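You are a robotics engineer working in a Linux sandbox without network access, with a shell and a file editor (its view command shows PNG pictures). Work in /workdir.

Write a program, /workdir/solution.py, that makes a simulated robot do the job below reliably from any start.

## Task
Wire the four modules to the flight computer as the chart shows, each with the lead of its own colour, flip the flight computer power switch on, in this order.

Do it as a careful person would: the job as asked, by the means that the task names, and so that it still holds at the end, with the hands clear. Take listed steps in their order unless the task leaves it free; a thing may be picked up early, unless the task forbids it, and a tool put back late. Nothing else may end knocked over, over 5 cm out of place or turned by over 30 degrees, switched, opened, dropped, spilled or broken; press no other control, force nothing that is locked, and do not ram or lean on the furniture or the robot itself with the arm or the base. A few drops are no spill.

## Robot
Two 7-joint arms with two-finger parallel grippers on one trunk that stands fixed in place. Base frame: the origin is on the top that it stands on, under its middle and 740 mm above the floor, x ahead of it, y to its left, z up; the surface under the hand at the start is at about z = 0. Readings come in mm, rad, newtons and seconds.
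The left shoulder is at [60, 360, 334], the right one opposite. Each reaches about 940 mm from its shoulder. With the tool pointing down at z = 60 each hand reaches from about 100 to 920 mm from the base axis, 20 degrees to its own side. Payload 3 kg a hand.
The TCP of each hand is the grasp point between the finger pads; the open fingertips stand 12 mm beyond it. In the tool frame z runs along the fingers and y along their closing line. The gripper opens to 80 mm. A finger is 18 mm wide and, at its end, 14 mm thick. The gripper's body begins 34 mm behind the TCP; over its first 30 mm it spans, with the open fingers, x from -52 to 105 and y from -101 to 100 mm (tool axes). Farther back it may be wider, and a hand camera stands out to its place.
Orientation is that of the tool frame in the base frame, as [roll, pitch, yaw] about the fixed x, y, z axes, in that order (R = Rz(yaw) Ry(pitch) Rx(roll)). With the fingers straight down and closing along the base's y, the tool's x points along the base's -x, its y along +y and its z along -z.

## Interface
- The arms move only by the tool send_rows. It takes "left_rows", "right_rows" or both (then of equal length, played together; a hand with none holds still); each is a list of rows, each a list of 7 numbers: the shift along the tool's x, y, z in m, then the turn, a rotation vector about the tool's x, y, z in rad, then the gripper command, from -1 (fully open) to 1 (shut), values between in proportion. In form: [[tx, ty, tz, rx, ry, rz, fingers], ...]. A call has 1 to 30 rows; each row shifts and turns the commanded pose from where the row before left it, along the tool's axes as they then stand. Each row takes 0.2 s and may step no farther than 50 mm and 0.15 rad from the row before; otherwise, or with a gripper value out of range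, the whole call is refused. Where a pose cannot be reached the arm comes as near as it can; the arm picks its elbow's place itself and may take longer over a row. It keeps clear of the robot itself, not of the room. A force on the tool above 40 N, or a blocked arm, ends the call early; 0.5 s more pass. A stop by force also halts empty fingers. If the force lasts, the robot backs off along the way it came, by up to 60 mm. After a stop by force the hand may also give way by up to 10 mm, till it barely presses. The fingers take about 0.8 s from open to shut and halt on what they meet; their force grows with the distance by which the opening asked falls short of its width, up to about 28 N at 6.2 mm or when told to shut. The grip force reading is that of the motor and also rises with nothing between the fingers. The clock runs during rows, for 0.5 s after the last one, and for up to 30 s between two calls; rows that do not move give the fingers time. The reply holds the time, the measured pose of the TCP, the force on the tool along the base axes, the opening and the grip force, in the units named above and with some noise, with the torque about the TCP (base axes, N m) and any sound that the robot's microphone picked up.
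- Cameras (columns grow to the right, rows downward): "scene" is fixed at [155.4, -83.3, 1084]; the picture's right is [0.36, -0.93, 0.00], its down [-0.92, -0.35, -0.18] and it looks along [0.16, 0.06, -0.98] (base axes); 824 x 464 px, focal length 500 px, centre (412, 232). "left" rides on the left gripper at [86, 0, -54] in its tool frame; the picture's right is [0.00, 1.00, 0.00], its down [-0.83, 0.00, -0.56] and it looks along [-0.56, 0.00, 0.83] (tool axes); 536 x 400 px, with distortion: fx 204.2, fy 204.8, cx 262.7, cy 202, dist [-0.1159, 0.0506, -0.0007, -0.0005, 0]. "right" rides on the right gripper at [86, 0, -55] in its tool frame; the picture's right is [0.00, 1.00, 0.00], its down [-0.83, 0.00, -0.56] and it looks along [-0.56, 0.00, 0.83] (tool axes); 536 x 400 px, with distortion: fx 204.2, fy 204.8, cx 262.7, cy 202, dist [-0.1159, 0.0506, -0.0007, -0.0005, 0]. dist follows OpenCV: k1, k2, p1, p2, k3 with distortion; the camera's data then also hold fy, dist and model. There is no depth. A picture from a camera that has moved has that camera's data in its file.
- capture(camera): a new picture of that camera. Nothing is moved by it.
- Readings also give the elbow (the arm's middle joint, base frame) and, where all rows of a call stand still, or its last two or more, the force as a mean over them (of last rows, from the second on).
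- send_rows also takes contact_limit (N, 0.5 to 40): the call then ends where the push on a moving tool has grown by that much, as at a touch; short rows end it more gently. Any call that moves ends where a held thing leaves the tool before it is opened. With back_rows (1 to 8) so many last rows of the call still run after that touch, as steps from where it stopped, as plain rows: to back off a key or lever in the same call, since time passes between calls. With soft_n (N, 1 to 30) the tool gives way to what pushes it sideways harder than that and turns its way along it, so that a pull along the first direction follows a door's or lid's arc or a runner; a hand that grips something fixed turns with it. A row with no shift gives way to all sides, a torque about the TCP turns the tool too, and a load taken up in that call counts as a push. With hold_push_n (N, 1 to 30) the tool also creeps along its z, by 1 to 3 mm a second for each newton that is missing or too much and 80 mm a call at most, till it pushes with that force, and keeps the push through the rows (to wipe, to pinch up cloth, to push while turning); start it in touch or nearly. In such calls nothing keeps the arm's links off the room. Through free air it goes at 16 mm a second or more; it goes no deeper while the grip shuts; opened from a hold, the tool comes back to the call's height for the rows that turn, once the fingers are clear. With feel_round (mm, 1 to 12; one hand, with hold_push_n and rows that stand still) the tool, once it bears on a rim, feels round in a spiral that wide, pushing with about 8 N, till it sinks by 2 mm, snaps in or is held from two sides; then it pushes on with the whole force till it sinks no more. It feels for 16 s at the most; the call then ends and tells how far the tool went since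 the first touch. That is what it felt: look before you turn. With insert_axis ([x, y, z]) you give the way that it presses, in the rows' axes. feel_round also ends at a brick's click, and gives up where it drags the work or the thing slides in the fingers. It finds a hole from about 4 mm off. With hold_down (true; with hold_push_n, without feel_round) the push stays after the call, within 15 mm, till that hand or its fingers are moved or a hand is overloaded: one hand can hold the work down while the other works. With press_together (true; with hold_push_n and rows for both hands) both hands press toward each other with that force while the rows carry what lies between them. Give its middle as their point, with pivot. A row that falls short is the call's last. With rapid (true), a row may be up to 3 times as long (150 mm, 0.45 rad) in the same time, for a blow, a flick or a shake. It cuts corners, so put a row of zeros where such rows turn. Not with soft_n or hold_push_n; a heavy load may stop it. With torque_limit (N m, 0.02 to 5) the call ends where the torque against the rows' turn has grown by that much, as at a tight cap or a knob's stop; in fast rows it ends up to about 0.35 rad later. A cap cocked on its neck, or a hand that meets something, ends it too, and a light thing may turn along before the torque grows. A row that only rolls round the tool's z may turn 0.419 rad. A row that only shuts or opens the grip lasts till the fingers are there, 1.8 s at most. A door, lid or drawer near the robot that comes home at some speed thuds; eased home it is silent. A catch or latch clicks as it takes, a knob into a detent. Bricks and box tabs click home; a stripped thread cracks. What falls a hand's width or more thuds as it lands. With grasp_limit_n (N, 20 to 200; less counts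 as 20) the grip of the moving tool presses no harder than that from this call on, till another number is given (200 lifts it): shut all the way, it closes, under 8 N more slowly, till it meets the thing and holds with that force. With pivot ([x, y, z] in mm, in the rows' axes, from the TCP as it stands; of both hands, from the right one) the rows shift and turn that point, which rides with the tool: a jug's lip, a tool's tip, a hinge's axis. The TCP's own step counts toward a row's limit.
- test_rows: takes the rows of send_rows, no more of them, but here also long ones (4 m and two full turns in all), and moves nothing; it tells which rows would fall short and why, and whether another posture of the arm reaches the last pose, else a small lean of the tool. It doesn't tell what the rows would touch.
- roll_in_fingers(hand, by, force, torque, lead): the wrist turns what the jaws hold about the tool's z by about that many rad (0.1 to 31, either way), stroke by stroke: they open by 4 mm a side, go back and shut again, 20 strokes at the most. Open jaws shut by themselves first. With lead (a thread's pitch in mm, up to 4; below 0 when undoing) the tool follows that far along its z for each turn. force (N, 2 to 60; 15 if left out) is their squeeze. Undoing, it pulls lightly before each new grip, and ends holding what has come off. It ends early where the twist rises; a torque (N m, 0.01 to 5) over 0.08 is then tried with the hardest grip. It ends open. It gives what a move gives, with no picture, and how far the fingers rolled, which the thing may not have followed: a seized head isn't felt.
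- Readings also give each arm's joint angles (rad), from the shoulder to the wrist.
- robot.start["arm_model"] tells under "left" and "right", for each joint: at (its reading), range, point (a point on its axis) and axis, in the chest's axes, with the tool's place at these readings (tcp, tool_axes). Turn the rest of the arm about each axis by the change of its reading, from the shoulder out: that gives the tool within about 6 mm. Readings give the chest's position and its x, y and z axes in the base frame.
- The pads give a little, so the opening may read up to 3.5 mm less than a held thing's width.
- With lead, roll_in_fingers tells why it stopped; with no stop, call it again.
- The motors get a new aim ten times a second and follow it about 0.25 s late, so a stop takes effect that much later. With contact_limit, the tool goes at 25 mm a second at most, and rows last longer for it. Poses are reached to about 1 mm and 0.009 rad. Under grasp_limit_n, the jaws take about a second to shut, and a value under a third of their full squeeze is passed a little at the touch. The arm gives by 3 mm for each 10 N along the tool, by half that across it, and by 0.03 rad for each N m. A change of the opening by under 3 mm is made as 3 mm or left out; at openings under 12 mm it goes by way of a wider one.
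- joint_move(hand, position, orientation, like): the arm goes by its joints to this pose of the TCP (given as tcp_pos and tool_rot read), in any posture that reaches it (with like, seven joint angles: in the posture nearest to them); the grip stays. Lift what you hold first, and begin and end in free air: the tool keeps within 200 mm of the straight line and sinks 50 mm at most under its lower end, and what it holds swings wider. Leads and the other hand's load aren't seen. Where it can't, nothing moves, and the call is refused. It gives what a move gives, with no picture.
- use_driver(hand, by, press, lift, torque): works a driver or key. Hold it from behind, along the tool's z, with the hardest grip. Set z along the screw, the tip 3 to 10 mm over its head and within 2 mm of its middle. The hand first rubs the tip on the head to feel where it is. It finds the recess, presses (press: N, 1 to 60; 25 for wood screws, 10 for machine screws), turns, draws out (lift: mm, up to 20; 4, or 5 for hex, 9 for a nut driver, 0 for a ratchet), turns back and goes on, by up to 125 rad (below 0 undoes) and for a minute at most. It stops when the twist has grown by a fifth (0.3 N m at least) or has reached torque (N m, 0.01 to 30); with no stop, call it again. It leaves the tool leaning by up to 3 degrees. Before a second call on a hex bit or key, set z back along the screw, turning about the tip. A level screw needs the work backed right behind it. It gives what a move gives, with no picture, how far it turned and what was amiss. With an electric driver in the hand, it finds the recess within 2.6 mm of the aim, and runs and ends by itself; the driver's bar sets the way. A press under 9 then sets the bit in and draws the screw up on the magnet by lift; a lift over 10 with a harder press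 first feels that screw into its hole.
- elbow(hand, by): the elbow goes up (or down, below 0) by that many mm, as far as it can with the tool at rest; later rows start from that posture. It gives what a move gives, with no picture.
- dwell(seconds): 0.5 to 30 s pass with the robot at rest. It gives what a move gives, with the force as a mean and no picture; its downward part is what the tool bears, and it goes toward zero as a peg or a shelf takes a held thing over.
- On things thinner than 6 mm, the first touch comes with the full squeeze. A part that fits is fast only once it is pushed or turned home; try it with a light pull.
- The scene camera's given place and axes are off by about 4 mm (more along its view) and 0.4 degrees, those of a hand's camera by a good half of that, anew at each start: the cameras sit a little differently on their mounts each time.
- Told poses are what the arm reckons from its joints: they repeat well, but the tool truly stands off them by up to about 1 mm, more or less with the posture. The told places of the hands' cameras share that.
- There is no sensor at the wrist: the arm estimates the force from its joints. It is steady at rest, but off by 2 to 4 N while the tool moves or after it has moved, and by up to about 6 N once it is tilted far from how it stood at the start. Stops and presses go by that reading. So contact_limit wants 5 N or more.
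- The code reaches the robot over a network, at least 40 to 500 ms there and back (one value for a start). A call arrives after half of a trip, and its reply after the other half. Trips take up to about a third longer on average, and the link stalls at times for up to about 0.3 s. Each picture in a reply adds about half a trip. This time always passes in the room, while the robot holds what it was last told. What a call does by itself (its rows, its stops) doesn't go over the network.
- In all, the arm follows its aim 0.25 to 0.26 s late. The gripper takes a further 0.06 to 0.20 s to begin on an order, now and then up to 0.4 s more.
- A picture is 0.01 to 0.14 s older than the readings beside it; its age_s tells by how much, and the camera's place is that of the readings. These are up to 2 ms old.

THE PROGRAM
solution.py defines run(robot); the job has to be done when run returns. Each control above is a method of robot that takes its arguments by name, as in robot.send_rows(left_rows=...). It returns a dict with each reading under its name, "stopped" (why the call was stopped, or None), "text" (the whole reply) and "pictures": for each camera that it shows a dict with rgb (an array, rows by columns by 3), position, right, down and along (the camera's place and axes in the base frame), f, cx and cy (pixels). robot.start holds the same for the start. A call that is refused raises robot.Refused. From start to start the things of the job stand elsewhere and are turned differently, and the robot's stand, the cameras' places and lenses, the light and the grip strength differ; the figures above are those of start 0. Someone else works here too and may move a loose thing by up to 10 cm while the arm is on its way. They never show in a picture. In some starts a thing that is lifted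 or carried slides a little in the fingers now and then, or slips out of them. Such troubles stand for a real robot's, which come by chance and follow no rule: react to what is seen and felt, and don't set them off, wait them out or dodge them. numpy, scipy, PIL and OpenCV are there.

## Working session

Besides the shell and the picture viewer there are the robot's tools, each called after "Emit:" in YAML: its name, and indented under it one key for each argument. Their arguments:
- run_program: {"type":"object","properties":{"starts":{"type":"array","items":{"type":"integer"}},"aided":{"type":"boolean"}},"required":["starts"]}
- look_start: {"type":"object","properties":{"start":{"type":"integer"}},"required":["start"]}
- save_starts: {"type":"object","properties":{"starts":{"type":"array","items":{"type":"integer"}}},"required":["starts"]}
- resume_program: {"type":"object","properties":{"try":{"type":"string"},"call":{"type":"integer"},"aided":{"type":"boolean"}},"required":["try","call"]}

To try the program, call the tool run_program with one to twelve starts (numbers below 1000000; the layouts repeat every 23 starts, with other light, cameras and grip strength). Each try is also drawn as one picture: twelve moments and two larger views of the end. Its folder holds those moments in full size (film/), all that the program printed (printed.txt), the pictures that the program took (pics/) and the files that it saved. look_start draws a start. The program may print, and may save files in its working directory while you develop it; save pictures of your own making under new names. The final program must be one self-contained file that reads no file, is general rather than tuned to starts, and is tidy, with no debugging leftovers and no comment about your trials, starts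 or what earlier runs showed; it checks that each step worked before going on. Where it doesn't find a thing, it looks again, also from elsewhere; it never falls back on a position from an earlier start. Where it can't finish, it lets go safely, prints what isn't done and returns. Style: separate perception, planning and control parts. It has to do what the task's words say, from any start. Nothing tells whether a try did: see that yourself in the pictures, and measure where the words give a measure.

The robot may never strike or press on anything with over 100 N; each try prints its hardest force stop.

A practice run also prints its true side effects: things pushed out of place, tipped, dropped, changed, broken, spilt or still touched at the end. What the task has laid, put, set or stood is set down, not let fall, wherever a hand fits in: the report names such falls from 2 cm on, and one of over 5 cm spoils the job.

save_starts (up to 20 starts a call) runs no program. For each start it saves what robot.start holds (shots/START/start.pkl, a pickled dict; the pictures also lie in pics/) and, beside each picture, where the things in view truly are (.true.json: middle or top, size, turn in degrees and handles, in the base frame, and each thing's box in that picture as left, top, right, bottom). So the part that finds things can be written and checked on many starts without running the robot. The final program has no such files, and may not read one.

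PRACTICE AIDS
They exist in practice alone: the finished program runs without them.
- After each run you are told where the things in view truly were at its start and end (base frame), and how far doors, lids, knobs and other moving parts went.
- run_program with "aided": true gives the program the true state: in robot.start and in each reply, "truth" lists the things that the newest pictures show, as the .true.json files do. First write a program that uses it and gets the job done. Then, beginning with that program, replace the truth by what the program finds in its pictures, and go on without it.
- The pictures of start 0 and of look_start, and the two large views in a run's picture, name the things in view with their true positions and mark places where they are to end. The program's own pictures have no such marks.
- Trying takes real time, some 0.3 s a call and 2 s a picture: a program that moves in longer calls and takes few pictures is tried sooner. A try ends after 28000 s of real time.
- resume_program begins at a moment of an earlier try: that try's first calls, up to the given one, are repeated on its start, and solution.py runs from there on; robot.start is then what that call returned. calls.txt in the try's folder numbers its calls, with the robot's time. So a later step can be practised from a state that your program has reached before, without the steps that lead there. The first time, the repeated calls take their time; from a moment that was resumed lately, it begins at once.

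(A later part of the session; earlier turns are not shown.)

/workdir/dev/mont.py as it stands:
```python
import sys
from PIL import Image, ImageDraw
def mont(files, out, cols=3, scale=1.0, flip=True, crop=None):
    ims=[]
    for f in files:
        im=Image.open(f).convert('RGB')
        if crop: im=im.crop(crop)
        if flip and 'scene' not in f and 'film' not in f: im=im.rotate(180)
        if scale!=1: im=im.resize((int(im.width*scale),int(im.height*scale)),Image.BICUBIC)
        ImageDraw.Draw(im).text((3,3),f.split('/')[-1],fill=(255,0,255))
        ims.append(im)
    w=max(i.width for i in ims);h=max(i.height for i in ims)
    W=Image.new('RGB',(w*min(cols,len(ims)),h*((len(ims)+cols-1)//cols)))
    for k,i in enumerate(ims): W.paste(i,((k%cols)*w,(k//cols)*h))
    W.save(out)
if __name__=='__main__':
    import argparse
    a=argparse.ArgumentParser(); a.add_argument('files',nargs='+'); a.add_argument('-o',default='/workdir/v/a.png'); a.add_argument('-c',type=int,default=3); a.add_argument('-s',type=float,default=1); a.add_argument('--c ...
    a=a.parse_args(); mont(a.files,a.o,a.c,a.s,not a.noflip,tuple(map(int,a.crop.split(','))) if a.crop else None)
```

Emit:
resume_program:
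  try: "006_start0"
  call: 38
  aided: true

```text
start 0: the program ran to its end; ended at 73 s after 23 calls; force stops 0; side effects: rig blue plug c is still touched; picture: runs/007_start0/film.png
truly, at the start (base frame, mm): data lead middle [273.0, 69.0, 4.0]; plug middle [398.0, 128.0, 7.0], turned -92.0 degrees; plug middle [393.0, 2.0, 7.0], turned -90.0 degrees; data lead middle [262.0, -246.0, 3.0]; plug middle [399.0, -238.0, 7.0], turned -114.0 degrees; plug middle [349.0, -352.0, 7.0], turned -114.0 degrees; data lead middle [271.0, 235.0, 3.0]; plug middle [375.0, 325.0, 7.0], turned -76.0 degrees; plug middle [405.0, 205.0, 7.0], turned -76.0 degrees; data lead middle [290.0, -62.0, 3.0]; plug middle [427.0, -52.0, 7.0], turned -105.0 degrees; plug middle [382.0, -161.0, 7.0], turned -114.0 degrees; flight computer power switch middle [497.0, -70.0, 72.0], turned to -0.0 degrees (shut 0.0, open 50.0); wiring chart middle [624.0, 0.0, 171.0], turned -90.0 degrees; brushless motor middle [764.0, 262.0, 178.0], turned 70.0 degrees; propeller middle [880.0, -210.0, 168.0], turned -2.0 degrees
truly, at the end (base frame, mm): data lead middle [273.0, 69.0, 4.0]; plug middle [398.0, 128.0, 7.0], turned -92.0 degrees; plug middle [393.0, 2.0, 7.0], turned -90.0 degrees; data lead middle [262.0, -246.0, 3.0]; plug middle [399.0, -238.0, 7.0], turned -114.0 degrees; plug middle [349.0, -352.0, 7.0], turned -114.0 degrees; data lead middle [271.0, 235.0, 3.0]; plug middle [375.0, 325.0, 7.0], turned -76.0 degrees; plug middle [405.0, 205.0, 7.0], turned -76.0 degrees; data lead middle [306.0, -51.0, 6.0]; plug middle [427.0, -51.0, 7.0], turned -109.0 degrees; plug middle [423.0, -79.0, 23.0], turned -90.0 degrees; flight computer power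 switch middle [497.0, -70.0, 72.0], turned to -0.0 degrees (shut 0.0, open 50.0); wiring chart middle [624.0, 0.0, 171.0], turned -90.0 degrees; brushless motor middle [764.0, 262.0, 178.0], turned 70.0 degrees; servo middle [880.0, 260.0, 179.0], turned 10.0 degrees
truly, parts that move: flight computer power switch turns from 0 (shut) to 50 (open) degrees: -0 at the start, -0 to -0 on the way, -0 at the end
 3.142] F [-13.9, -4.4, 1.8] w 19.3 stop None [] real 2.3
   >> []
right t 50.5 p [439.7 -80.5  31.7] rot [-3.137, 0.346, -3.14] F [-17.6, -3.8, 1.6] w 19.3 stop None [] real 3.3
   >> []
right t 51.8 p [439.7 -80.4  31.8] rot [-3.135, 0.342, -3.14] F [-23.3, -6.1, 3.0] w 19.3 stop None [] real 3.2
   >> []
right t 53.1 p [439.8 -80.5  31.8] rot [-3.135, 0.341, -3.138] F [-26.8, -5.4, 3.2] w 19.3 stop None [] real 3.6
   >> []
right t 54.4 p [439.8 -80.4  31.8] rot [-3.133, 0.341, -3.138] F [-29.4, -6.8, 3.8] w 19.3 stop None [] real 4.0
   >> []
{'name': 'plug', 'centre': [441.0, -80.0, 24.0], 'size': [20.0, 14.0, 47.0], 'yaw': -90.0, 'tilt': 90, 'foot_top_z': [17.0, 31.0]}
right t 56.0 p [439.8 -80.4  31.8] rot [-3.135, 0.341, -3.138] F [-26.8, -5.5, 3.3] w 19.3 stop None [] real 2.9
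   >> []
right t 57.3 p [439.8 -80.4  31.8] rot [-3.135, 0.342, -3.14] F [-20.3, -5.2, 2.4] w 19.3 stop None [] real 3.0
   >> []
right t 58.6 p [439.8 -80.4  31.7] rot [-3.136, 0.345, -3.14] F [-13.8, -4.6, 1.3] w 19.3 stop None [] real 4.1
   >> []
right t 59.9 p [439.7 -80.4  31.7] rot [-3.138, 0.347, 3.141] F [-7.7, -4.6, 0.8] w 19.3 stop None [] real 3.4
   >> []
right t 61.2 p [439.6 -80.4  31.6] rot [-3.14, 0.351, 3.14] F [-1.9, -2.9, -0.4] w 19.3 stop None [] real 4.2
   >> []
right t 62.5 p [439.5 -80.4  31.6] rot [-3.141, 0.354, 3.138] F [4.1, -3.3, -1.3] w 19.3 stop None [] real 3.4
   >> []
right t 63.8 p [439.1 -80.4  31.5] rot [3.141, 0.358, 3.135] F [9.2, -2.8, -2.4] w 19.3 stop None [] real 2.9
   >> []
right t 65.1 p [437.5 -80.6  31.4] rot [3.141, 0.358, 3.135] F [9.6, -2.8, -2.9] w 19.3 stop None [] real 3.7
   >> []
right t 66.4 p [431.8 -80.   31.2] rot [-3.14, 0.355, 3.14] F [0.7, -1.9, -1.0] w 19.3 stop None [] real 6.1
   >> ['heard: pop']
right t 67.7 p [430.6 -79.4  31.3] rot [-3.141, 0.355, 3.14] F [1.7, -1.6, -1.6] w 19.3 stop None [] real 4.8
   >> []
right t 69.0 p [428.8 -80.2  31.1] rot [-3.141, 0.355, 3.14] F [1.6, -0.5, -1.4] w 19.3 stop None [] real 3.8
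   >> []
right t 70.3 p [426.6 -80.   31. ] rot [-3.141, 0.355, 3.14] F [1.5, -0.7, -0.7] w 19.3 stop None [] real 3.8
   >> []
right t 71.6 p [424.2 -79.6  30.9] rot [-3.141, 0.355, 3.14] F [1.4, -0.8, 0.0] w 19.3 stop None [] real 4.4
   >> []
right t 72.9 p [422.2 -79.9  31.1] rot [-3.141, 0.355, 3.138] F [2.6, -1.2, 0.4] w 19.3 stop None [] real 3.7
   >> []
{'name': 'plug', 'centre': [423.0, -79.0, 23.0], 'size': [20.0, 14.0, 47.0], 'yaw': -90.0, 'tilt': 91, 'foot_top_z': [16.0, 31.0]}
```

```bash
cd /workdir; head -8 runs/007_start0/printed.txt | cut -c1-170; cat runs/007_start0/calls.txt | head -3; tail -3 runs/007_start0/calls.txt
```

```text
right t 46.6 p [439.1 -80.4  31.1] rot [-3.136, 0.351, 3.14] F [-6.8, -5.4, 0.7] w 19.3 stop None [] real 3.5
   >> ['heard: snap']
right t 47.9 p [439.6 -80.5  31.6] rot [-3.138, 0.349, 3.142] F [-9.9, -3.8, 1.1] w 19.3 stop None [] real 3.5
   >> []
right t 49.2 p [439.6 -80.5  31.7] rot [-3.137, 0.347, 3.142] F [-13.9, -4.4, 1.8] w 19.3 stop None [] real 2.3
   >> []
right t 50.5 p [439.7 -80.5  31.7] rot [-3.137, 0.346, -3.14] F [-17.6, -3.8, 1.6] w 19.3 stop None [] real 3.3
   >> []
1 2.0 s send_rows
2 4.6 s send_rows
3 6.1 s send_rows
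59 71.6 s send_rows
60 72.9 s send_rows
61 73.1 s capture
```

```bash
cd /workdir; cat > dev/base2.py <<'EOF'
import numpy as np, time, os, sys
from scipy.spatial.transform import Rotation as Rot

def tool(yaw=0.0, lean=0.0):
    down = np.diag([-1.0, 1.0, -1.0])
    return Rot.from_euler('z', yaw).as_matrix() @ Rot.from_euler('y', -lean).as_matrix() @ down

class Arm:
    def __init__(s, robot, side, grip=-1.0):
        s.robot, s.side = robot, side
        s.r = robot.start
        s.grip = grip; s.sync()
    def sync(s): s.cp, s.cR = s.p, s.R
    @property
    def p(s): return np.array(s.r[s.side+'_tcp_pos'], float)
    @property
    def R(s): return Rot.from_euler('xyz', s.r[s.side+'_tool_rot']).as_matrix()
    def rows(s, p, R, step=40, astep=0.12):
        p0, R0 = s.cp, s.cR
        rv = Rot.from_matrix(R0.T @ R).as_rotvec()
        n = int(max(1, np.ceil(np.linalg.norm(p-p0)/step), np.ceil(np.linalg.norm(rv)/astep)))
        out = []
        for i in range(n):
            Ri = R0 @ Rot.from_rotvec(rv*i/n).as_matrix()
            out.append([*(Ri.T @ (p-p0)/n/1000), *(rv/n), s.grip])
        s.cp, s.cR = p, R
        return [[float(v) for v in r] for r in out]
    def send(s, rows, quiet=False, **kw):
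        s.r = s.robot.send_rows(**{s.side+'_rows': rows}, **kw)
        ex=[l for l in s.r['text'].split('\n') if not l.startswith(('left','right','chest','time_s'))]
        if not quiet or ex: print(s.side[0], s.r['time_s'], 'p', s.p, 'err', (s.p-s.cp).round(1), np.degrees(Rot.from_matrix(s.R@s.cR.T).as_rotvec()).round(1), 'F', s.r[s.side+'_ft_force'], 'w', s.r[s.side+'_grip_width'], ex)
        if s.r['stopped']: s.sync()
        return s.r
    def move(s, p, R=None, step=40, hold=0, **kw):
        R = s.cR if R is None else R
        return s.send(s.rows(np.array(p, float), R, step)+[[0,0,0,0,0,0,s.grip]]*hold, **kw)
    def by(s,d,**kw): return s.move(s.cp+np.array(d,float),**kw)
    def fine(s,p,R=None,tol=0.35,n=3):
        R = s.cR if R is None else R
        p=np.array(p,float)
        s.move(p,R,step=15,quiet=True)
        for i in range(n):
            e=p-s.p
            if np.abs(e).max()<tol: break
            s.cp=s.cp-0.7*e; s.cR=Rot.from_rotvec(-0.7*Rot.from_matrix(R@s.R.T).as_rotvec()).as_matrix()@s.cR
            s.move(p,R,quiet=True)
        print('  fine',s.p,(s.p-p).round(1),i)
    def opening(s, w, n=1):
        s.grip = 1-2*w/80
        return s.send([[0,0,0,0,0,0,s.grip]]*n)
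    def shot(s, cam=None):
        return s.robot.capture(camera=cam or s.side)
def plugs(r):
    return [x for x in r['truth'] if x['name']=='plug']
def near(r,xy):
    return min(plugs(r),key=lambda x:np.hypot(x['centre'][0]-xy[0],x['centre'][1]-xy[1]))
def pick(A,pl,lean,back=0,z=15.5,w=36):
    c=np.array(pl['centre'],float); h=np.radians(pl['yaw']+90); d=np.array([np.cos(h),np.sin(h),0])
    R=tool(h,lean); p=c-back*d; p[2]=z
    A.grip=1-2*w/80
    A.move(p+[0,0,40],R)
    A.fine(p,R)
    A.opening(0)
    off=A.R.T@(c-A.p)
    A.move(p+[0,0,20],R,step=10); r=A.shot(); print(near(r,c))
    return off
EOF
cat dev/base2.py - > solution.py <<'EOF'

def run(robot):
    R = Arm(robot,'right',1.0)
    T=tool(0,np.radians(20))
    for dy,dz in [(0,0),(1,0),(-1,0),(0,1),(0,-1),(1.7,0),(-1.7,0),(0,1.7),(0,-1.7),(2.5,0),(0,2.5),(0,-2.5)]:
        print('OFFSET',dy,dz)
        R.fine([428,-80.4+dy,31.7+dz],T)
        R.by([20,0,0],step=2,contact_limit=22)
        R.by([-20,0,0],step=4)
        R.sync()
    r=R.shot(); print(near(r,(430,-80)))
EOF
```

```text
(no output)
```

Emit:
resume_program:
  try: "007_start0"
  call: 61
  aided: true

```text
start 0: the program ran to its end; ended at 160 s after 61 calls; force stops 0; side effects: rig blue plug c is still touched; picture: runs/008_start0/film.png
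truly, at the start (base frame, mm): data lead middle [273.0, 69.0, 4.0]; plug middle [398.0, 128.0, 7.0], turned -92.0 degrees; plug middle [393.0, 2.0, 7.0], turned -90.0 degrees; data lead middle [262.0, -246.0, 3.0]; plug middle [399.0, -238.0, 7.0], turned -114.0 degrees; plug middle [349.0, -352.0, 7.0], turned -114.0 degrees; data lead middle [271.0, 235.0, 3.0]; plug middle [375.0, 325.0, 7.0], turned -76.0 degrees; plug middle [405.0, 205.0, 7.0], turned -76.0 degrees; data lead middle [290.0, -62.0, 3.0]; plug middle [427.0, -52.0, 7.0], turned -105.0 degrees; plug middle [382.0, -161.0, 7.0], turned -114.0 degrees; flight computer power switch middle [497.0, -70.0, 72.0], turned to -0.0 degrees (shut 0.0, open 50.0); wiring chart middle [624.0, 0.0, 171.0], turned -90.0 degrees; brushless motor middle [764.0, 262.0, 178.0], turned 70.0 degrees; propeller middle [880.0, -210.0, 168.0], turned -2.0 degrees
truly, at the end (base frame, mm): data lead middle [273.0, 69.0, 3.0]; plug middle [398.0, 128.0, 7.0], turned -92.0 degrees; plug middle [393.0, 2.0, 7.0], turned -91.0 degrees; data lead middle [262.0, -246.0, 3.0]; plug middle [399.0, -238.0, 7.0], turned -114.0 degrees; plug middle [349.0, -352.0, 7.0], turned -114.0 degrees; data lead middle [271.0, 235.0, 3.0]; plug middle [375.0, 325.0, 7.0], turned -76.0 degrees; plug middle [405.0, 205.0, 7.0], turned -76.0 degrees; data lead middle [305.0, -51.0, 5.0]; plug middle [428.0, -51.0, 7.0], turned -111.0 degrees; plug middle [420.0, -79.0, 22.0], turned -90.0 degrees; flight computer power switch middle [497.0, -70.0, 72.0], turned to -0.0 degrees (shut 0.0, open 50.0); wiring chart middle [624.0, 0.0, 171.0], turned -90.0 degrees; brushless motor middle [764.0, 262.0, 178.0], turned 70.0 degrees; servo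 middle [880.0, 260.0, 179.0], turned 10.0 degrees
truly, parts that move: flight computer power switch turns from 0 (shut) to 50 (open) degrees: -0 at the start, -0 to -0 on the way, -0 at the end
 asked; the commanded pose now lies on the row's line, as far along as the tool got"]
r 125.2 p [419.9 -82.1  31.2] err [ 0.1 -0.9 -0.3] [ 0.2 -0.4  0.1] F [3.4, -3.4, 0.4] w 19.3 ['heard: pop']
OFFSET 0 1.7
  fine [427.9 -80.5  33.6] [-0.1 -0.1  0.2] 2
r 131.7 p [439.9 -80.5  32.1] err [-8.1 -0.1 -1.3] [-0.1  0.5  0.2] F [0.0, -1.3, -2.7] w 19.3 ['heard: snap', "stopped in row 10 (right hand): the force on the tool changed by as much as was asked; the commanded pose now lies on the row's line, as far along as the tool got"]
r 133.4 p [419.8 -80.5  33.1] err [-0.1  0.   1. ] [ 0.1 -0.5 -0.1] F [2.7, -1.6, 0.7] w 19.3 ['heard: pop']
OFFSET 0 -1.7
  fine [427.8 -80.5  30. ] [-0.2 -0.1  0. ] 0
r 137.1 p [440.  -80.5  31.5] err [-8.  -0.1  1.5] [-0.1  0.3  0.1] F [-0.6, -2.6, 2.8] w 19.3 ['heard: snap', "stopped in row 10 (right hand): the force on the tool changed by as much as was asked; the commanded pose now lies on the row's line, as far along as the tool got"]
r 138.8 p [420.  -80.4  29.9] err [ 0.   0.1 -1.6] [ 0.2 -0.4 -0.1] F [0.6, -0.6, -1.2] w 19.3 ['heard: pop']
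OFFSET 2.5 0
  fine [428.1 -77.9  31.7] [0.1 0.  0. ] 0
r 141.6 p [431.1 -78.3  31.5] err [-16.9  -0.4  -0.2] [-0.3  0.4  0.2] F [-1.4, -1.3, -0.8] w 19.3 ["stopped in row 6 (right hand): the force on the tool changed by as much as was asked; the commanded pose now lies on the row's line, as far along as the tool got"]
r 143.3 p [411.1 -78.   31.1] err [ 0.   0.3 -0.4] [ 0.3 -0.3 -0.3] F [2.0, -0.1, -0.6] w 19.3 []
OFFSET 0 2.5
  fine [428.7 -80.4  35.3] [0.7 0.  1.1] 2
r 149.3 p [431.2 -79.7  34.3] err [-16.8   0.7   0.1] [-0.2  0.   0. ] F [0.2, 0.1, -0.2] w 19.3 ["stopped in row 7 (right hand): the force on the tool changed by as much as was asked; the commanded pose now lies on the row's line, as far along as the tool got"]
r 150.9 p [411.1 -80.2  34.7] err [-0.1 -0.5  0.4] [ 0.2 -0.4 -0. ] F [2.1, 0.0, -0.2] w 19.3 []
OFFSET 0 -2.5
  fine [427.2 -80.2  29.6] [-0.8  0.2  0.4] 2
r 157.7 p [439.8 -80.7  30.7] err [-8.2 -0.3  1.5] [-0.2  0.   0.1] F [-1.7, -1.8, 3.0] w 19.3 ['heard: snap', "stopped in row 10 (right hand): the force on the tool changed by as much as was asked; the commanded pose now lies on the row's line, as far along as the tool got"]
r 159.4 p [420.2 -80.   29.9] err [ 0.4  0.7 -0.8] [-0.1 -0.  -0. ] F [0.8, -1.1, -1.1] w 19.3 ['heard: pop']
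{'name': 'plug', 'centre': [420.0, -79.0, 22.0], 'size': [20.0, 14.0, 47.0], 'yaw': -90.0, 'tilt': 93, 'foot_top_z': [14.0, 31.0]}
```

```bash
cd /workdir; cat runs/008*/printed.txt | cut -c1-230
```

```text
OFFSET 0 0
  fine [427.7 -80.2  31.6] [-0.3  0.2 -0.1] 2
r 78.8 p [439.8 -80.7  31.8] err [-8.2 -0.3  0.1] [ 0.1  0.6 -0. ] F [0.8, 0.0, -0.4] w 19.3 ['heard: snap', "stopped in row 10 (right hand): the force on the tool changed by as much as was asked; the commanded pose now lies on th
r 80.5 p [419.7 -80.2  31.5] err [-0.1  0.5 -0.3] [ 0.2 -0.4  0.1] F [2.2, -1.7, -0.4] w 19.3 ['heard: pop']
OFFSET 1 0
  fine [427.7 -80.2  31.7] [-0.3 -0.8  0. ] 2
r 87.0 p [439.5 -80.5  31.5] err [-8.5 -1.1 -0.2] [-0.1  0.1  0.1] F [1.1, -0.7, 0.5] w 19.3 ['heard: snap', "stopped in row 10 (right hand): the force on the tool changed by as much as was asked; the commanded pose now lies on th
r 88.6 p [419.9 -80.   31.4] err [ 0.4  0.5 -0.1] [ 0.  -0.1  0. ] F [1.8, -2.5, -0.3] w 19.3 ['heard: pop']
OFFSET -1 0
  fine [427.9 -81.3  31.9] [-0.1  0.1  0.2] 1
r 93.5 p [439.8 -81.1  31.6] err [-8.2  0.3 -0.1] [-0.2  0.2  0. ] F [-0.8, 0.5, 0.6] w 19.3 ['heard: snap', "stopped in row 10 (right hand): the force on the tool changed by as much as was asked; the commanded pose now lies on th
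r 95.2 p [419.9 -81.4  31.3] err [ 0.1 -0.3 -0.3] [ 0.3 -0.2 -0. ] F [2.5, 0.5, -0.3] w 19.3 ['heard: pop']
OFFSET 0 1
  fine [428.1 -80.5  32.8] [ 0.1 -0.1  0.1] 0
r 99.1 p [439.8 -80.6  31.8] err [-8.2 -0.2 -0.9] [-0.   0.2  0.1] F [0.2, 0.7, -3.9] w 19.3 ['heard: snap', "stopped in row 10 (right hand): the force on the tool changed by as much as was asked; the commanded pose now lies on th
r 100.8 p [419.6 -80.2  33.2] err [-0.2  0.4  1.4] [ 0.1 -0.3 -0.1] F [2.6, -2.5, -0.2] w 19.3 ['heard: pop']
OFFSET 0 -1
  fine [427.2 -79.9  30. ] [-0.8  0.5 -0.7] 2
r 107.5 p [439.8 -80.5  31.5] err [-8.2 -0.1  0.8] [-0.2  0.2 -0. ] F [-0.6, -1.0, 3.3] w 19.3 ['heard: snap', "stopped in row 10 (right hand): the force on the tool changed by as much as was asked; the commanded pose now lies on 
r 109.3 p [419.1 -79.6  30. ] err [-0.7  0.9 -1.5] [0. 0. 0.] F [3.6, -0.6, 0.4] w 19.3 ['heard: pop']
OFFSET 1.7 0
  fine [428.1 -78.4  31.9] [0.1 0.3 0.2] 2
r 115.0 p [430.9 -78.9  31.3] err [-17.1  -0.2  -0.4] [-0.4  0.3  0.3] F [0.7, -0.4, -0.8] w 19.3 ["stopped in row 7 (right hand): the force on the tool changed by as much as was asked; the commanded pose now lies on the row's lin
r 116.7 p [410.5 -78.5  31.3] err [-0.4  0.4  0. ] [ 0.6 -0.2 -0.3] F [1.7, -0.1, -0.2] w 19.3 []
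OFFSET -1.7 0
  fine [428.  -81.9  31.8] [0.  0.2 0.1] 2
r 123.5 p [439.8 -81.2  31.5] err [-8.2  0.9 -0.2] [0.1 0.3 0.1] F [2.2, -3.7, 0.0] w 19.3 ['heard: snap', "stopped in row 10 (right hand): the force on the tool changed by as much as was asked; the commanded pose now lies on the 
r 125.2 p [419.9 -82.1  31.2] err [ 0.1 -0.9 -0.3] [ 0.2 -0.4  0.1] F [3.4, -3.4, 0.4] w 19.3 ['heard: pop']
OFFSET 0 1.7
  fine [427.9 -80.5  33.6] [-0.1 -0.1  0.2] 2
r 131.7 p [439.9 -80.5  32.1] err [-8.1 -0.1 -1.3] [-0.1  0.5  0.2] F [0.0, -1.3, -2.7] w 19.3 ['heard: snap', "stopped in row 10 (right hand): the force on the tool changed by as much as was asked; the commanded pose now lies on 
r 133.4 p [419.8 -80.5  33.1] err [-0.1  0.   1. ] [ 0.1 -0.5 -0.1] F [2.7, -1.6, 0.7] w 19.3 ['heard: pop']
OFFSET 0 -1.7
  fine [427.8 -80.5  30. ] [-0.2 -0.1  0. ] 0
r 137.1 p [440.  -80.5  31.5] err [-8.  -0.1  1.5] [-0.1  0.3  0.1] F [-0.6, -2.6, 2.8] w 19.3 ['heard: snap', "stopped in row 10 (right hand): the force on the tool changed by as much as was asked; the commanded pose now lies on 
r 138.8 p [420.  -80.4  29.9] err [ 0.   0.1 -1.6] [ 0.2 -0.4 -0.1] F [0.6, -0.6, -1.2] w 19.3 ['heard: pop']
OFFSET 2.5 0
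  fine [428.1 -77.9  31.7] [0.1 0.  0. ] 0
r 141.6 p [431.1 -78.3  31.5] err [-16.9  -0.4  -0.2] [-0.3  0.4  0.2] F [-1.4, -1.3, -0.8] w 19.3 ["stopped in row 6 (right hand): the force on the tool changed by as much as was asked; the commanded pose now lies on the row's li
r 143.3 p [411.1 -78.   31.1] err [ 0.   0.3 -0.4] [ 0.3 -0.3 -0.3] F [2.0, -0.1, -0.6] w 19.3 []
OFFSET 0 2.5
  fine [428.7 -80.4  35.3] [0.7 0.  1.1] 2
r 149.3 p [431.2 -79.7  34.3] err [-16.8   0.7   0.1] [-0.2  0.   0. ] F [0.2, 0.1, -0.2] w 19.3 ["stopped in row 7 (right hand): the force on the tool changed by as much as was asked; the commanded pose now lies on the row's line
r 150.9 p [411.1 -80.2  34.7] err [-0.1 -0.5  0.4] [ 0.2 -0.4 -0. ] F [2.1, 0.0, -0.2] w 19.3 []
OFFSET 0 -2.5
  fine [427.2 -80.2  29.6] [-0.8  0.2  0.4] 2
r 157.7 p [439.8 -80.7  30.7] err [-8.2 -0.3  1.5] [-0.2  0.   0.1] F [-1.7, -1.8, 3.0] w 19.3 ['heard: snap', "stopped in row 10 (right hand): the force on the tool changed by as much as was asked; the commanded pose now lies on 
r 159.4 p [420.2 -80.   29.9] err [ 0.4  0.7 -0.8] [-0.1 -0.  -0. ] F [0.8, -1.1, -1.1] w 19.3 ['heard: pop']
{'name': 'plug', 'centre': [420.0, -79.0, 22.0], 'size': [20.0, 14.0, 47.0], 'yaw': -90.0, 'tilt': 93, 'foot_top_z': [14.0, 31.0]}
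```

```bash
cd /workdir; sed -i "s/ex=\[l for l in/ex=[l[:60] for l in/" dev/base2.py; cat dev/base2.py - > solution.py <<'EOF'

def run(robot):
    R = Arm(robot,'right',1.0)
    T=tool(0,np.radians(20))
    R.fine([428,-80.7,31.7],T)
    R.by([20,0,0],step=2,contact_limit=22)
    R.opening(30)
    R.by([0,0,40]); r=R.shot(); print(near(r,(430,-80)))
    lean=np.radians(3)
    off=pick(R,near(r,(393,2)),lean,back=17.5,z=14.5)
    T=tool(0,lean)
    p=np.array([441,-48.7,24])-T@off
    R.move(p+[-25,0,4],T)
    R.fine(p+[-12,0,0],T); r=R.shot(); print(near(r,(430,-48)))
    R.by([16,0,0],step=2,contact_limit=22)
    r=R.shot(); print(near(r,(430,-48)),near(r,(430,-80)))
    R.shot('scene')
    R.opening(26)
    R.by([-8,0,0]); r=R.shot(); print(near(r,(430,-48)))
    R.opening(12); r=R.shot(); print(near(r,(430,-48)))
    R.by([22,0,0],step=2,contact_limit=22)
    R.by([-5,0,0]); R.by([0,0,40]); r=R.shot(); print(near(r,(430,-48)),near(r,(430,-80)))
EOF
```

```text
(no output)
```

Emit:
resume_program:
  try: "007_start0"
  call: 61
  aided: true

```text
start 0: the program ran to its end; ended at 108 s after 33 calls; force stops 0; side effects: rig red plug e is still touched; picture: runs/009_start0/film.png
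truly, at the start (base frame, mm): data lead middle [273.0, 69.0, 4.0]; plug middle [398.0, 128.0, 7.0], turned -92.0 degrees; plug middle [393.0, 2.0, 7.0], turned -90.0 degrees; data lead middle [262.0, -246.0, 3.0]; plug middle [399.0, -238.0, 7.0], turned -114.0 degrees; plug middle [349.0, -352.0, 7.0], turned -114.0 degrees; data lead middle [271.0, 235.0, 3.0]; plug middle [375.0, 325.0, 7.0], turned -76.0 degrees; plug middle [405.0, 205.0, 7.0], turned -76.0 degrees; data lead middle [290.0, -62.0, 3.0]; plug middle [427.0, -52.0, 7.0], turned -105.0 degrees; plug middle [382.0, -161.0, 7.0], turned -114.0 degrees; flight computer power switch middle [497.0, -70.0, 72.0], turned to -0.0 degrees (shut 0.0, open 50.0); wiring chart middle [624.0, 0.0, 171.0], turned -90.0 degrees; brushless motor middle [764.0, 262.0, 178.0], turned 70.0 degrees; propeller middle [880.0, -210.0, 168.0], turned -2.0 degrees
truly, at the end (base frame, mm): data lead middle [300.0, 22.0, 26.0]; plug middle [399.0, 127.0, 7.0], turned -80.0 degrees; plug middle [431.0, -49.0, 58.0], turned -89.0 degrees; data lead middle [262.0, -246.0, 3.0]; plug middle [399.0, -238.0, 7.0], turned -114.0 degrees; plug middle [349.0, -352.0, 7.0], turned -114.0 degrees; data lead middle [271.0, 235.0, 3.0]; plug middle [375.0, 325.0, 7.0], turned -76.0 degrees; plug middle [405.0, 205.0, 7.0], turned -76.0 degrees; data lead middle [314.0, -50.0, 6.0]; plug middle [425.0, -49.0, 7.0], turned -117.0 degrees; plug middle [440.0, -79.0, 24.0], turned -93.0 degrees; flight computer power switch middle [497.0, -70.0, 72.0], turned to -0.0 degrees (shut 0.0, open 50.0); wiring chart middle [624.0, 0.0, 171.0], turned -90.0 degrees; brushless motor middle [764.0, 262.0, 178.0], turned 70.0 degrees; servo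 middle [880.0, 260.0, 179.0], turned 10.0 degrees
truly, parts that move: flight computer power switch turns from 0 (shut) to 50 (open) degrees: -0 at the start, -0 to -0 on the way, -0 at the end
 30.4 []
r 80.9 p [448.  -80.7  71.3] err [ 0.   0.  -0.4] [-0.1 -0.1  0.1] F [1.5, -1.1, -2.5] w 30.4 []
{'name': 'plug', 'centre': [440.0, -80.0, 24.0], 'size': [20.0, 14.0, 47.0], 'yaw': -90.0, 'tilt': 91, 'foot_top_z': [16.0, 31.0]}
r 83.3 p [376.    1.4  54.5] err [ 0.5 -0.6  0. ] [-0.1 -0.2 -0.1] F [1.9, -1.1, -1.9] w 36.3 []
  fine [376.1   2.   15.6] [0.6 0.  1.1] 2
r 88.6 p [375.1   1.2  15.4] err [-0.4 -0.8  0.9] [-0.2  0.2  0.1] F [1.5, -7.3, 12.8] w 19.3 []
r 90.6 p [374.3   3.   31.3] err [-1.2  1.  -3.2] [0.3 0.2 0.1] F [0.8, -0.9, -0.4] w 19.1 []
{'name': 'plug', 'centre': [392.0, 3.0, 23.0], 'size': [20.0, 14.0, 47.0], 'yaw': -91.0, 'tilt': 90, 'foot_top_z': [16.0, 30.0]}
r 92.0 p [396.5 -49.3  33.4] err [-1.6  0.2 -2.9] [ 0.4  0.2 -0. ] F [0.2, 1.4, -1.2] w 19.1 []
  fine [411.3 -48.7  31.8] [ 0.2  0.8 -0.5] 2
{'name': 'plug', 'centre': [430.0, -48.0, 23.0], 'size': [20.0, 14.0, 47.0], 'yaw': -91.0, 'tilt': 90, 'foot_top_z': [16.0, 31.0]}
r 98.1 p [419.4 -47.8  31.8] err [-7.7  1.7 -0.5] [-0.3  0.7 -0.5] F [-21.3, 1.2, 3.2] w 19.1 []
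{'name': 'plug', 'centre': [425.0, -49.0, 7.0], 'size': [20.0, 14.0, 47.0], 'yaw': -117.0, 'tilt': 90, 'foot_top_z': [0.0, 14.0]} {'name': 'plug', 'centre': [440.0, -80.0, 24.0], 'size': [20.0, 14.0, 47.0], 'yaw': -90.0, 'tilt': 91, 'foot_top_z': [16.0, 31.0]}
r 100.7 p [418.6 -47.1  31.9] err [-8.5  2.4 -0.4] [-0.4  0.8 -1. ] F [-1.9, 0.2, 0.7] w 25.8 []
r 101.6 p [418.1 -48.5  31.8] err [-1.   1.  -0.5] [ 0.   0.2 -0.1] F [-1.7, 0.4, 1.0] w 25.8 []
{'name': 'plug', 'centre': [425.0, -49.0, 7.0], 'size': [20.0, 14.0, 47.0], 'yaw': -117.0, 'tilt': 90, 'foot_top_z': [0.0, 14.0]}
r 103.7 p [418.4 -49.1  31.7] err [-0.7  0.4 -0.6] [ 0.   0.1 -0.1] F [-1.6, -1.5, 0.7] w 19.1 []
{'name': 'plug', 'centre': [425.0, -49.0, 7.0], 'size': [20.0, 14.0, 47.0], 'yaw': -117.0, 'tilt': 90, 'foot_top_z': [0.0, 14.0]}
r 105.8 p [419.4 -48.7  31.9] err [-21.7   0.8  -0.4] [-0.2  0.4 -0.7] F [-1.1, -1.8, 1.4] w 19.1 ['stopped in row 5 (right hand): the force on the tool changed']
r 106.7 p [418.1 -49.4  32.1] err [ 3.7 -0.7  0.2] [ 0.3 -0.5  0.5] F [8.7, -0.6, 0.3] w 19.1 []
r 107.8 p [414.3 -50.2  72.1] err [-0.1 -1.5  0.2] [ 0.2 -0.5  0.5] F [1.1, -1.9, -1.3] w 19.1 []
{'name': 'plug', 'centre': [431.0, -49.0, 58.0], 'size': [20.0, 14.0, 47.0], 'yaw': -89.0, 'tilt': 66, 'foot_top_z': [42.0, 74.0]} {'name': 'plug', 'centre': [440.0, -79.0, 24.0], 'size': [20.0, 14.0, 47.0], 'yaw': -93.0, 'tilt': 90, 'foot_top_z': [17.0, 31.0]}
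```

```bash
cd /workdir; cat runs/009*/printed.txt | cut -c1-260;  python3 dev/mont.py $(ls runs/009_start0/pics/*right.png | tail -n 7)  -c 4 --crop 100,150,436,400
```

```text
  fine [427.8 -80.4  31.6] [-0.2  0.3 -0.1] 2
r 78.5 p [442.1 -80.4  31.4] err [-5.9  0.3 -0.3] [-0.3  0.5  0.1] F [-16.9, -3.8, 3.0] w 19.3 ['heard: snap']
r 80.0 p [442.1 -80.4  31.5] err [-5.9  0.3 -0.2] [-0.3  0.5 -0. ] F [2.0, -1.2, -0.3] w 30.4 []
r 80.9 p [448.  -80.7  71.3] err [ 0.   0.  -0.4] [-0.1 -0.1  0.1] F [1.5, -1.1, -2.5] w 30.4 []
{'name': 'plug', 'centre': [440.0, -80.0, 24.0], 'size': [20.0, 14.0, 47.0], 'yaw': -90.0, 'tilt': 91, 'foot_top_z': [16.0, 31.0]}
r 83.3 p [376.    1.4  54.5] err [ 0.5 -0.6  0. ] [-0.1 -0.2 -0.1] F [1.9, -1.1, -1.9] w 36.3 []
  fine [376.1   2.   15.6] [0.6 0.  1.1] 2
r 88.6 p [375.1   1.2  15.4] err [-0.4 -0.8  0.9] [-0.2  0.2  0.1] F [1.5, -7.3, 12.8] w 19.3 []
r 90.6 p [374.3   3.   31.3] err [-1.2  1.  -3.2] [0.3 0.2 0.1] F [0.8, -0.9, -0.4] w 19.1 []
{'name': 'plug', 'centre': [392.0, 3.0, 23.0], 'size': [20.0, 14.0, 47.0], 'yaw': -91.0, 'tilt': 90, 'foot_top_z': [16.0, 30.0]}
r 92.0 p [396.5 -49.3  33.4] err [-1.6  0.2 -2.9] [ 0.4  0.2 -0. ] F [0.2, 1.4, -1.2] w 19.1 []
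  fine [411.3 -48.7  31.8] [ 0.2  0.8 -0.5] 2
{'name': 'plug', 'centre': [430.0, -48.0, 23.0], 'size': [20.0, 14.0, 47.0], 'yaw': -91.0, 'tilt': 90, 'foot_top_z': [16.0, 31.0]}
r 98.1 p [419.4 -47.8  31.8] err [-7.7  1.7 -0.5] [-0.3  0.7 -0.5] F [-21.3, 1.2, 3.2] w 19.1 []
{'name': 'plug', 'centre': [425.0, -49.0, 7.0], 'size': [20.0, 14.0, 47.0], 'yaw': -117.0, 'tilt': 90, 'foot_top_z': [0.0, 14.0]} {'name': 'plug', 'centre': [440.0, -80.0, 24.0], 'size': [20.0, 14.0, 47.0], 'yaw': -90.0, 'tilt': 91, 'foot_top_z': [16.0, 31.0]}
r 100.7 p [418.6 -47.1  31.9] err [-8.5  2.4 -0.4] [-0.4  0.8 -1. ] F [-1.9, 0.2, 0.7] w 25.8 []
r 101.6 p [418.1 -48.5  31.8] err [-1.   1.  -0.5] [ 0.   0.2 -0.1] F [-1.7, 0.4, 1.0] w 25.8 []
{'name': 'plug', 'centre': [425.0, -49.0, 7.0], 'size': [20.0, 14.0, 47.0], 'yaw': -117.0, 'tilt': 90, 'foot_top_z': [0.0, 14.0]}
r 103.7 p [418.4 -49.1  31.7] err [-0.7  0.4 -0.6] [ 0.   0.1 -0.1] F [-1.6, -1.5, 0.7] w 19.1 []
{'name': 'plug', 'centre': [425.0, -49.0, 7.0], 'size': [20.0, 14.0, 47.0], 'yaw': -117.0, 'tilt': 90, 'foot_top_z': [0.0, 14.0]}
r 105.8 p [419.4 -48.7  31.9] err [-21.7   0.8  -0.4] [-0.2  0.4 -0.7] F [-1.1, -1.8, 1.4] w 19.1 ['stopped in row 5 (right hand): the force on the tool changed']
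r 106.7 p [418.1 -49.4  32.1] err [ 3.7 -0.7  0.2] [ 0.3 -0.5  0.5] F [8.7, -0.6, 0.3] w 19.1 []
r 107.8 p [414.3 -50.2  72.1] err [-0.1 -1.5  0.2] [ 0.2 -0.5  0.5] F [1.1, -1.9, -1.3] w 19.1 []
{'name': 'plug', 'centre': [431.0, -49.0, 58.0], 'size': [20.0, 14.0, 47.0], 'yaw': -89.0, 'tilt': 66, 'foot_top_z': [42.0, 74.0]} {'name': 'plug', 'centre': [440.0, -79.0, 24.0], 'size': [20.0, 14.0, 47.0], 'yaw': -93.0, 'tilt': 90, 'foot_top_z': [17.0, 31.0]
```

View /workdir/v/a.png

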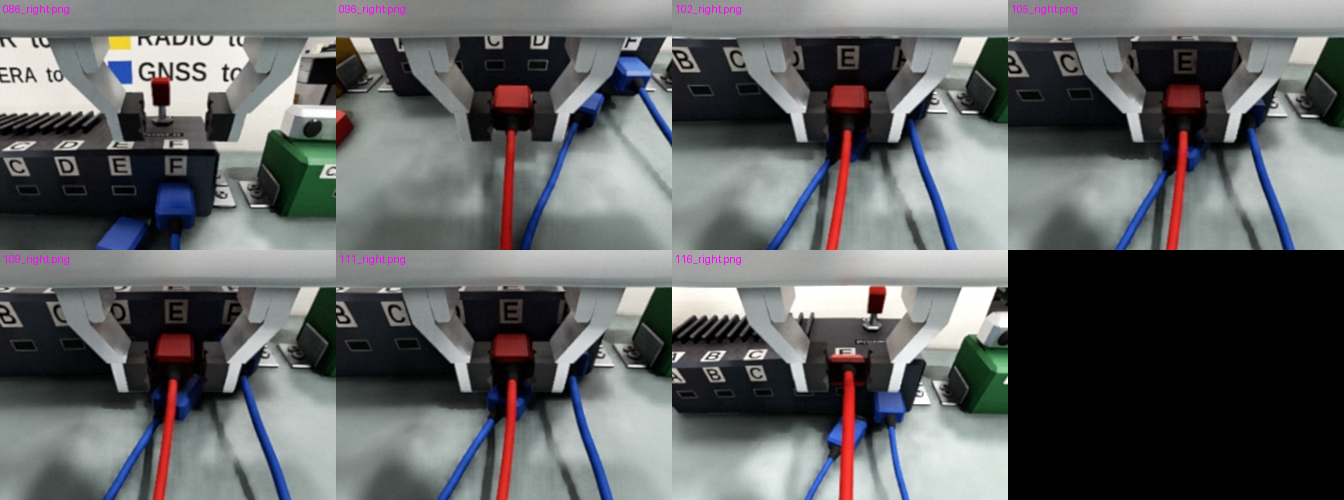

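```bash
cd /workdir; tail -22 runs/009_start0/calls.txt | tr '\n' ';'; cat dev/base2.py - > solution.py <<'EOF'

def run(robot):
    R = Arm(robot,'right',1.0)
    R.shot()
    R.by([8.5,0,0],step=2,contact_limit=22,hold=2)
    R.cp[0]=R.p[0]; R.by([0,0,0],hold=1)
    R.opening(25)
    R.by([-9,0,0]); r=R.shot(); print(near(r,(440,-48)))
    R.opening(10); r=R.shot(); print(near(r,(440,-48)))
    R.by([22,0,0],step=2,contact_limit=22)
    R.sync()
    R.by([-5,0,0]); R.opening(20); R.by([0,0,40]); r=R.shot(); print([p for p in plugs(r) if p['centre'][2]>10])
EOF
```

```text
73 87.3 s send_rows;74 88.6 s send_rows;75 90.6 s send_rows;76 90.8 s capture;77 92.0 s send_rows;78 92.9 s send_rows;79 93.7 s send_rows;80 94.7 s send_rows;81 95.5 s send_rows;82 95.7 s capture;83 98.1 s send_rows;84 98.5 s capture;85 98.7 s capture;86 100.7 s send_rows;87 101.6 s send_rows;88 101.8 s capture;89 103.7 s send_rows;90 103.9 s capture;91 105.8 s send_rows;92 106.7 s send_rows;93 107.8 s send_rows;94 107.9 s capture;
```

Emit:
resume_program:
  try: "009_start0"
  call: 81
  aided: true

```text
start 0: the program ran to its end; ended at 107 s after 13 calls; force stops 0; side effects: none; picture: runs/010_start0/film.png
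truly, at the start (base frame, mm): data lead middle [273.0, 69.0, 4.0]; plug middle [398.0, 128.0, 7.0], turned -92.0 degrees; plug middle [393.0, 2.0, 7.0], turned -90.0 degrees; data lead middle [262.0, -246.0, 3.0]; plug middle [399.0, -238.0, 7.0], turned -114.0 degrees; plug middle [349.0, -352.0, 7.0], turned -114.0 degrees; data lead middle [271.0, 235.0, 3.0]; plug middle [375.0, 325.0, 7.0], turned -76.0 degrees; plug middle [405.0, 205.0, 7.0], turned -76.0 degrees; data lead middle [290.0, -62.0, 3.0]; plug middle [427.0, -52.0, 7.0], turned -105.0 degrees; plug middle [382.0, -161.0, 7.0], turned -114.0 degrees; flight computer power switch middle [497.0, -70.0, 72.0], turned to -0.0 degrees (shut 0.0, open 50.0); wiring chart middle [624.0, 0.0, 171.0], turned -90.0 degrees; brushless motor middle [764.0, 262.0, 178.0], turned 70.0 degrees; propeller middle [880.0, -210.0, 168.0], turned -2.0 degrees
truly, at the end (base frame, mm): data lead middle [295.0, 35.0, 7.0]; plug middle [399.0, 128.0, 7.0], turned -90.0 degrees; plug middle [431.0, -51.0, 21.0], turned -96.0 degrees; data lead middle [262.0, -246.0, 3.0]; plug middle [399.0, -238.0, 7.0], turned -114.0 degrees; plug middle [349.0, -352.0, 7.0], turned -114.0 degrees; data lead middle [271.0, 235.0, 3.0]; plug middle [375.0, 325.0, 7.0], turned -76.0 degrees; plug middle [405.0, 205.0, 7.0], turned -76.0 degrees; data lead middle [315.0, -51.0, 6.0]; plug middle [426.0, -46.0, 7.0], turned -117.0 degrees; plug middle [440.0, -80.0, 24.0], turned -90.0 degrees; flight computer power switch middle [497.0, -70.0, 72.0], turned to -0.0 degrees (shut 0.0, open 50.0); wiring chart middle [624.0, 0.0, 171.0], turned -90.0 degrees; brushless motor middle [764.0, 262.0, 178.0], turned 70.0 degrees; servo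 middle [880.0, 260.0, 179.0], turned 10.0 degrees
truly, parts that move: flight computer power switch turns from 0 (shut) to 50 (open) degrees: -0 at the start, -0 to -0 on the way, -0 at the end
r 96.3 p [405.1 -48.3  30.7] err [-5.3  0.8 -1.1] [-0.1  0.5  0.2] F [-15.9, -1.0, 0.8] w 5.0 []
r 97.4 p [405.1 -48.4  30.6] err [ 0.   0.7 -1.2] [-0.1  0.6  0.2] F [-15.8, -0.9, 0.8] w 5.0 []
r 99.1 p [405.  -48.4  30.5] err [-0.1  0.7 -1.3] [-0.1  0.6  0.2] F [-0.3, -1.5, 0.2] w 25.2 []
r 100.0 p [402.2 -49.2  32.1] err [ 6.1 -0.1  0.3] [ 0.2 -0.2  0.2] F [0.7, -1.3, 0.3] w 25.2 []
{'name': 'plug', 'centre': [431.0, -49.0, 21.0], 'size': [20.0, 14.0, 47.0], 'yaw': -96.0, 'tilt': 90, 'foot_top_z': [14.0, 28.0]}
r 101.4 p [402.2 -49.5  31.8] err [ 6.1 -0.4  0. ] [ 0.2 -0.1  0.1] F [0.7, -1.8, 0.9] w 10.1 []
{'name': 'plug', 'centre': [431.0, -49.0, 21.0], 'size': [20.0, 14.0, 47.0], 'yaw': -95.0, 'tilt': 90, 'foot_top_z': [14.0, 28.0]}
r 104.2 p [409.  -50.4  31.6] err [-9.1 -1.3 -0.2] [0.  0.3 0. ] F [-1.4, -2.3, 1.1] w 10.5 ['stopped in row 9 (right hand): the force on the tool changed']
r 105.1 p [405.3 -49.2  31.5] err [ 1.3  1.2 -0.1] [ 0.2 -0.5  0. ] F [0.5, -2.0, 1.0] w 10.1 []
r 106.2 p [404.8 -49.6  31.5] err [ 0.8  0.8 -0.1] [ 0.2 -0.5  0. ] F [0.5, -1.8, 0.5] w 20.2 []
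r 107.1 p [404.6 -49.8  71.8] err [0.6 0.6 0.2] [ 0.2 -0.5  0. ] F [1.1, -1.7, 0.4] w 20.2 []
[{'name': 'plug', 'centre': [431.0, -51.0, 21.0], 'size': [20.0, 14.0, 47.0], 'yaw': -96.0, 'tilt': 90, 'foot_top_z': [14.0, 28.0]}, {'name': 'plug', 'centre': [440.0, -80.0, 24.0], 'size': [20.0, 14.0, 47.0], 'yaw': -90.0, 'tilt': 90, 'foot_top_z': [17.0, 31.0]}]
```

```bash
cd /workdir; cat runs/010*/printed.txt | cut -c1-360;  python3 dev/mont.py $(ls runs/010_start0/pics/*right.png | tail -n 4)  -c 4 --crop 140,200,400,380 -s 1.5
```

```text
r 96.3 p [405.1 -48.3  30.7] err [-5.3  0.8 -1.1] [-0.1  0.5  0.2] F [-15.9, -1.0, 0.8] w 5.0 []
r 97.4 p [405.1 -48.4  30.6] err [ 0.   0.7 -1.2] [-0.1  0.6  0.2] F [-15.8, -0.9, 0.8] w 5.0 []
r 99.1 p [405.  -48.4  30.5] err [-0.1  0.7 -1.3] [-0.1  0.6  0.2] F [-0.3, -1.5, 0.2] w 25.2 []
r 100.0 p [402.2 -49.2  32.1] err [ 6.1 -0.1  0.3] [ 0.2 -0.2  0.2] F [0.7, -1.3, 0.3] w 25.2 []
{'name': 'plug', 'centre': [431.0, -49.0, 21.0], 'size': [20.0, 14.0, 47.0], 'yaw': -96.0, 'tilt': 90, 'foot_top_z': [14.0, 28.0]}
r 101.4 p [402.2 -49.5  31.8] err [ 6.1 -0.4  0. ] [ 0.2 -0.1  0.1] F [0.7, -1.8, 0.9] w 10.1 []
{'name': 'plug', 'centre': [431.0, -49.0, 21.0], 'size': [20.0, 14.0, 47.0], 'yaw': -95.0, 'tilt': 90, 'foot_top_z': [14.0, 28.0]}
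r 104.2 p [409.  -50.4  31.6] err [-9.1 -1.3 -0.2] [0.  0.3 0. ] F [-1.4, -2.3, 1.1] w 10.5 ['stopped in row 9 (right hand): the force on the tool changed']
r 105.1 p [405.3 -49.2  31.5] err [ 1.3  1.2 -0.1] [ 0.2 -0.5  0. ] F [0.5, -2.0, 1.0] w 10.1 []
r 106.2 p [404.8 -49.6  31.5] err [ 0.8  0.8 -0.1] [ 0.2 -0.5  0. ] F [0.5, -1.8, 0.5] w 20.2 []
r 107.1 p [404.6 -49.8  71.8] err [0.6 0.6 0.2] [ 0.2 -0.5  0. ] F [1.1, -1.7, 0.4] w 20.2 []
[{'name': 'plug', 'centre': [431.0, -51.0, 21.0], 'size': [20.0, 14.0, 47.0], 'yaw': -96.0, 'tilt': 90, 'foot_top_z': [14.0, 28.0]}, {'name': 'plug', 'centre': [440.0, -80.0, 24.0], 'size': [20.0, 14.0, 47.0], 'yaw': -90.0, 'tilt': 90, 'foot_top_z': [17.0, 31.0]}]
```

View /workdir/v/a.png

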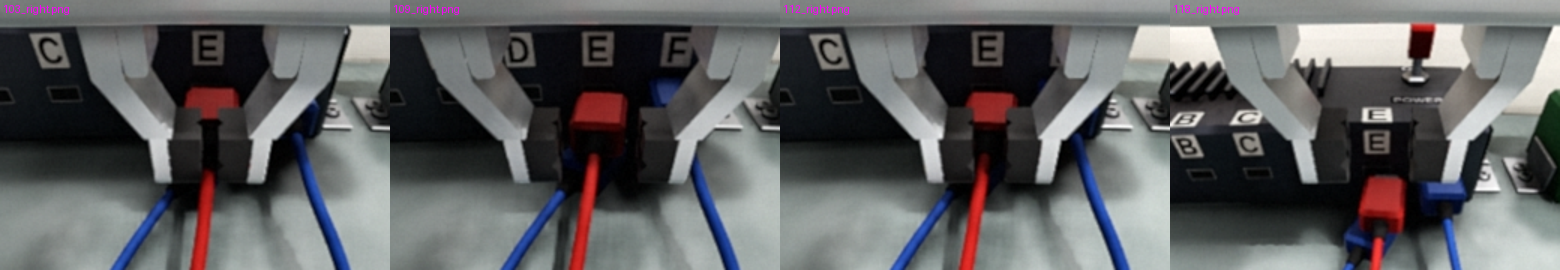

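```bash
cd /workdir; cat dev/base2.py - > solution.py <<'EOF'

def hi(r): return [(p['centre'],p['yaw'],p['tilt']) for p in plugs(r) if p['centre'][2]>10]
def run(robot):
    R = Arm(robot,'right'); L=Arm(robot,'left')
    lean=np.radians(20); T=tool(0,lean)
    R.move([400,-250,357],tool())
    R.move([380,-160,120],T)
    off=pick(R,near(robot.start,(382,-161)),lean,z=16.5)
    p=np.array([441,-80.7,24])-T@off
    R.move(p+[-25,0,4],T)
    R.fine(p+[-12,0,0],T)
    R.by([22,0,0],step=2,contact_limit=22); R.sync()
    R.opening(30); R.sync()
    R.by([0,0,40]); r=R.shot(); print(hi(r))
    R.move([380,-300,200])
    lean=np.radians(3); T=tool(0,lean)
    L.move([380,200,300],T)
    off=pick(L,near(robot.start,(398,128)),lean,back=17.5,z=14.5)
    print(off)
    p=np.array([441,-48,24])-T@off
    L.move(p+[-35,80,4],T)
    L.move(p+[-25,0,4],T)
    L.fine(p+[-12,0,0],T); r=L.shot(); print(hi(r))
    L.by([9,0,0],step=2,contact_limit=22,hold=2)
    r=L.shot(); print(hi(r))
    L.opening(25); L.sync()
    L.by([-10,0,0]); r=L.shot(); print(hi(r))
    L.opening(10); r=L.shot(); print(hi(r))
    L.by([26,0,0],step=2,contact_limit=22)
    L.sync()
    L.by([-5,0,0]); L.opening(20); L.by([0,0,40]); r=L.shot(); print(hi(r))
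EOF
```

```text
(no output)
```

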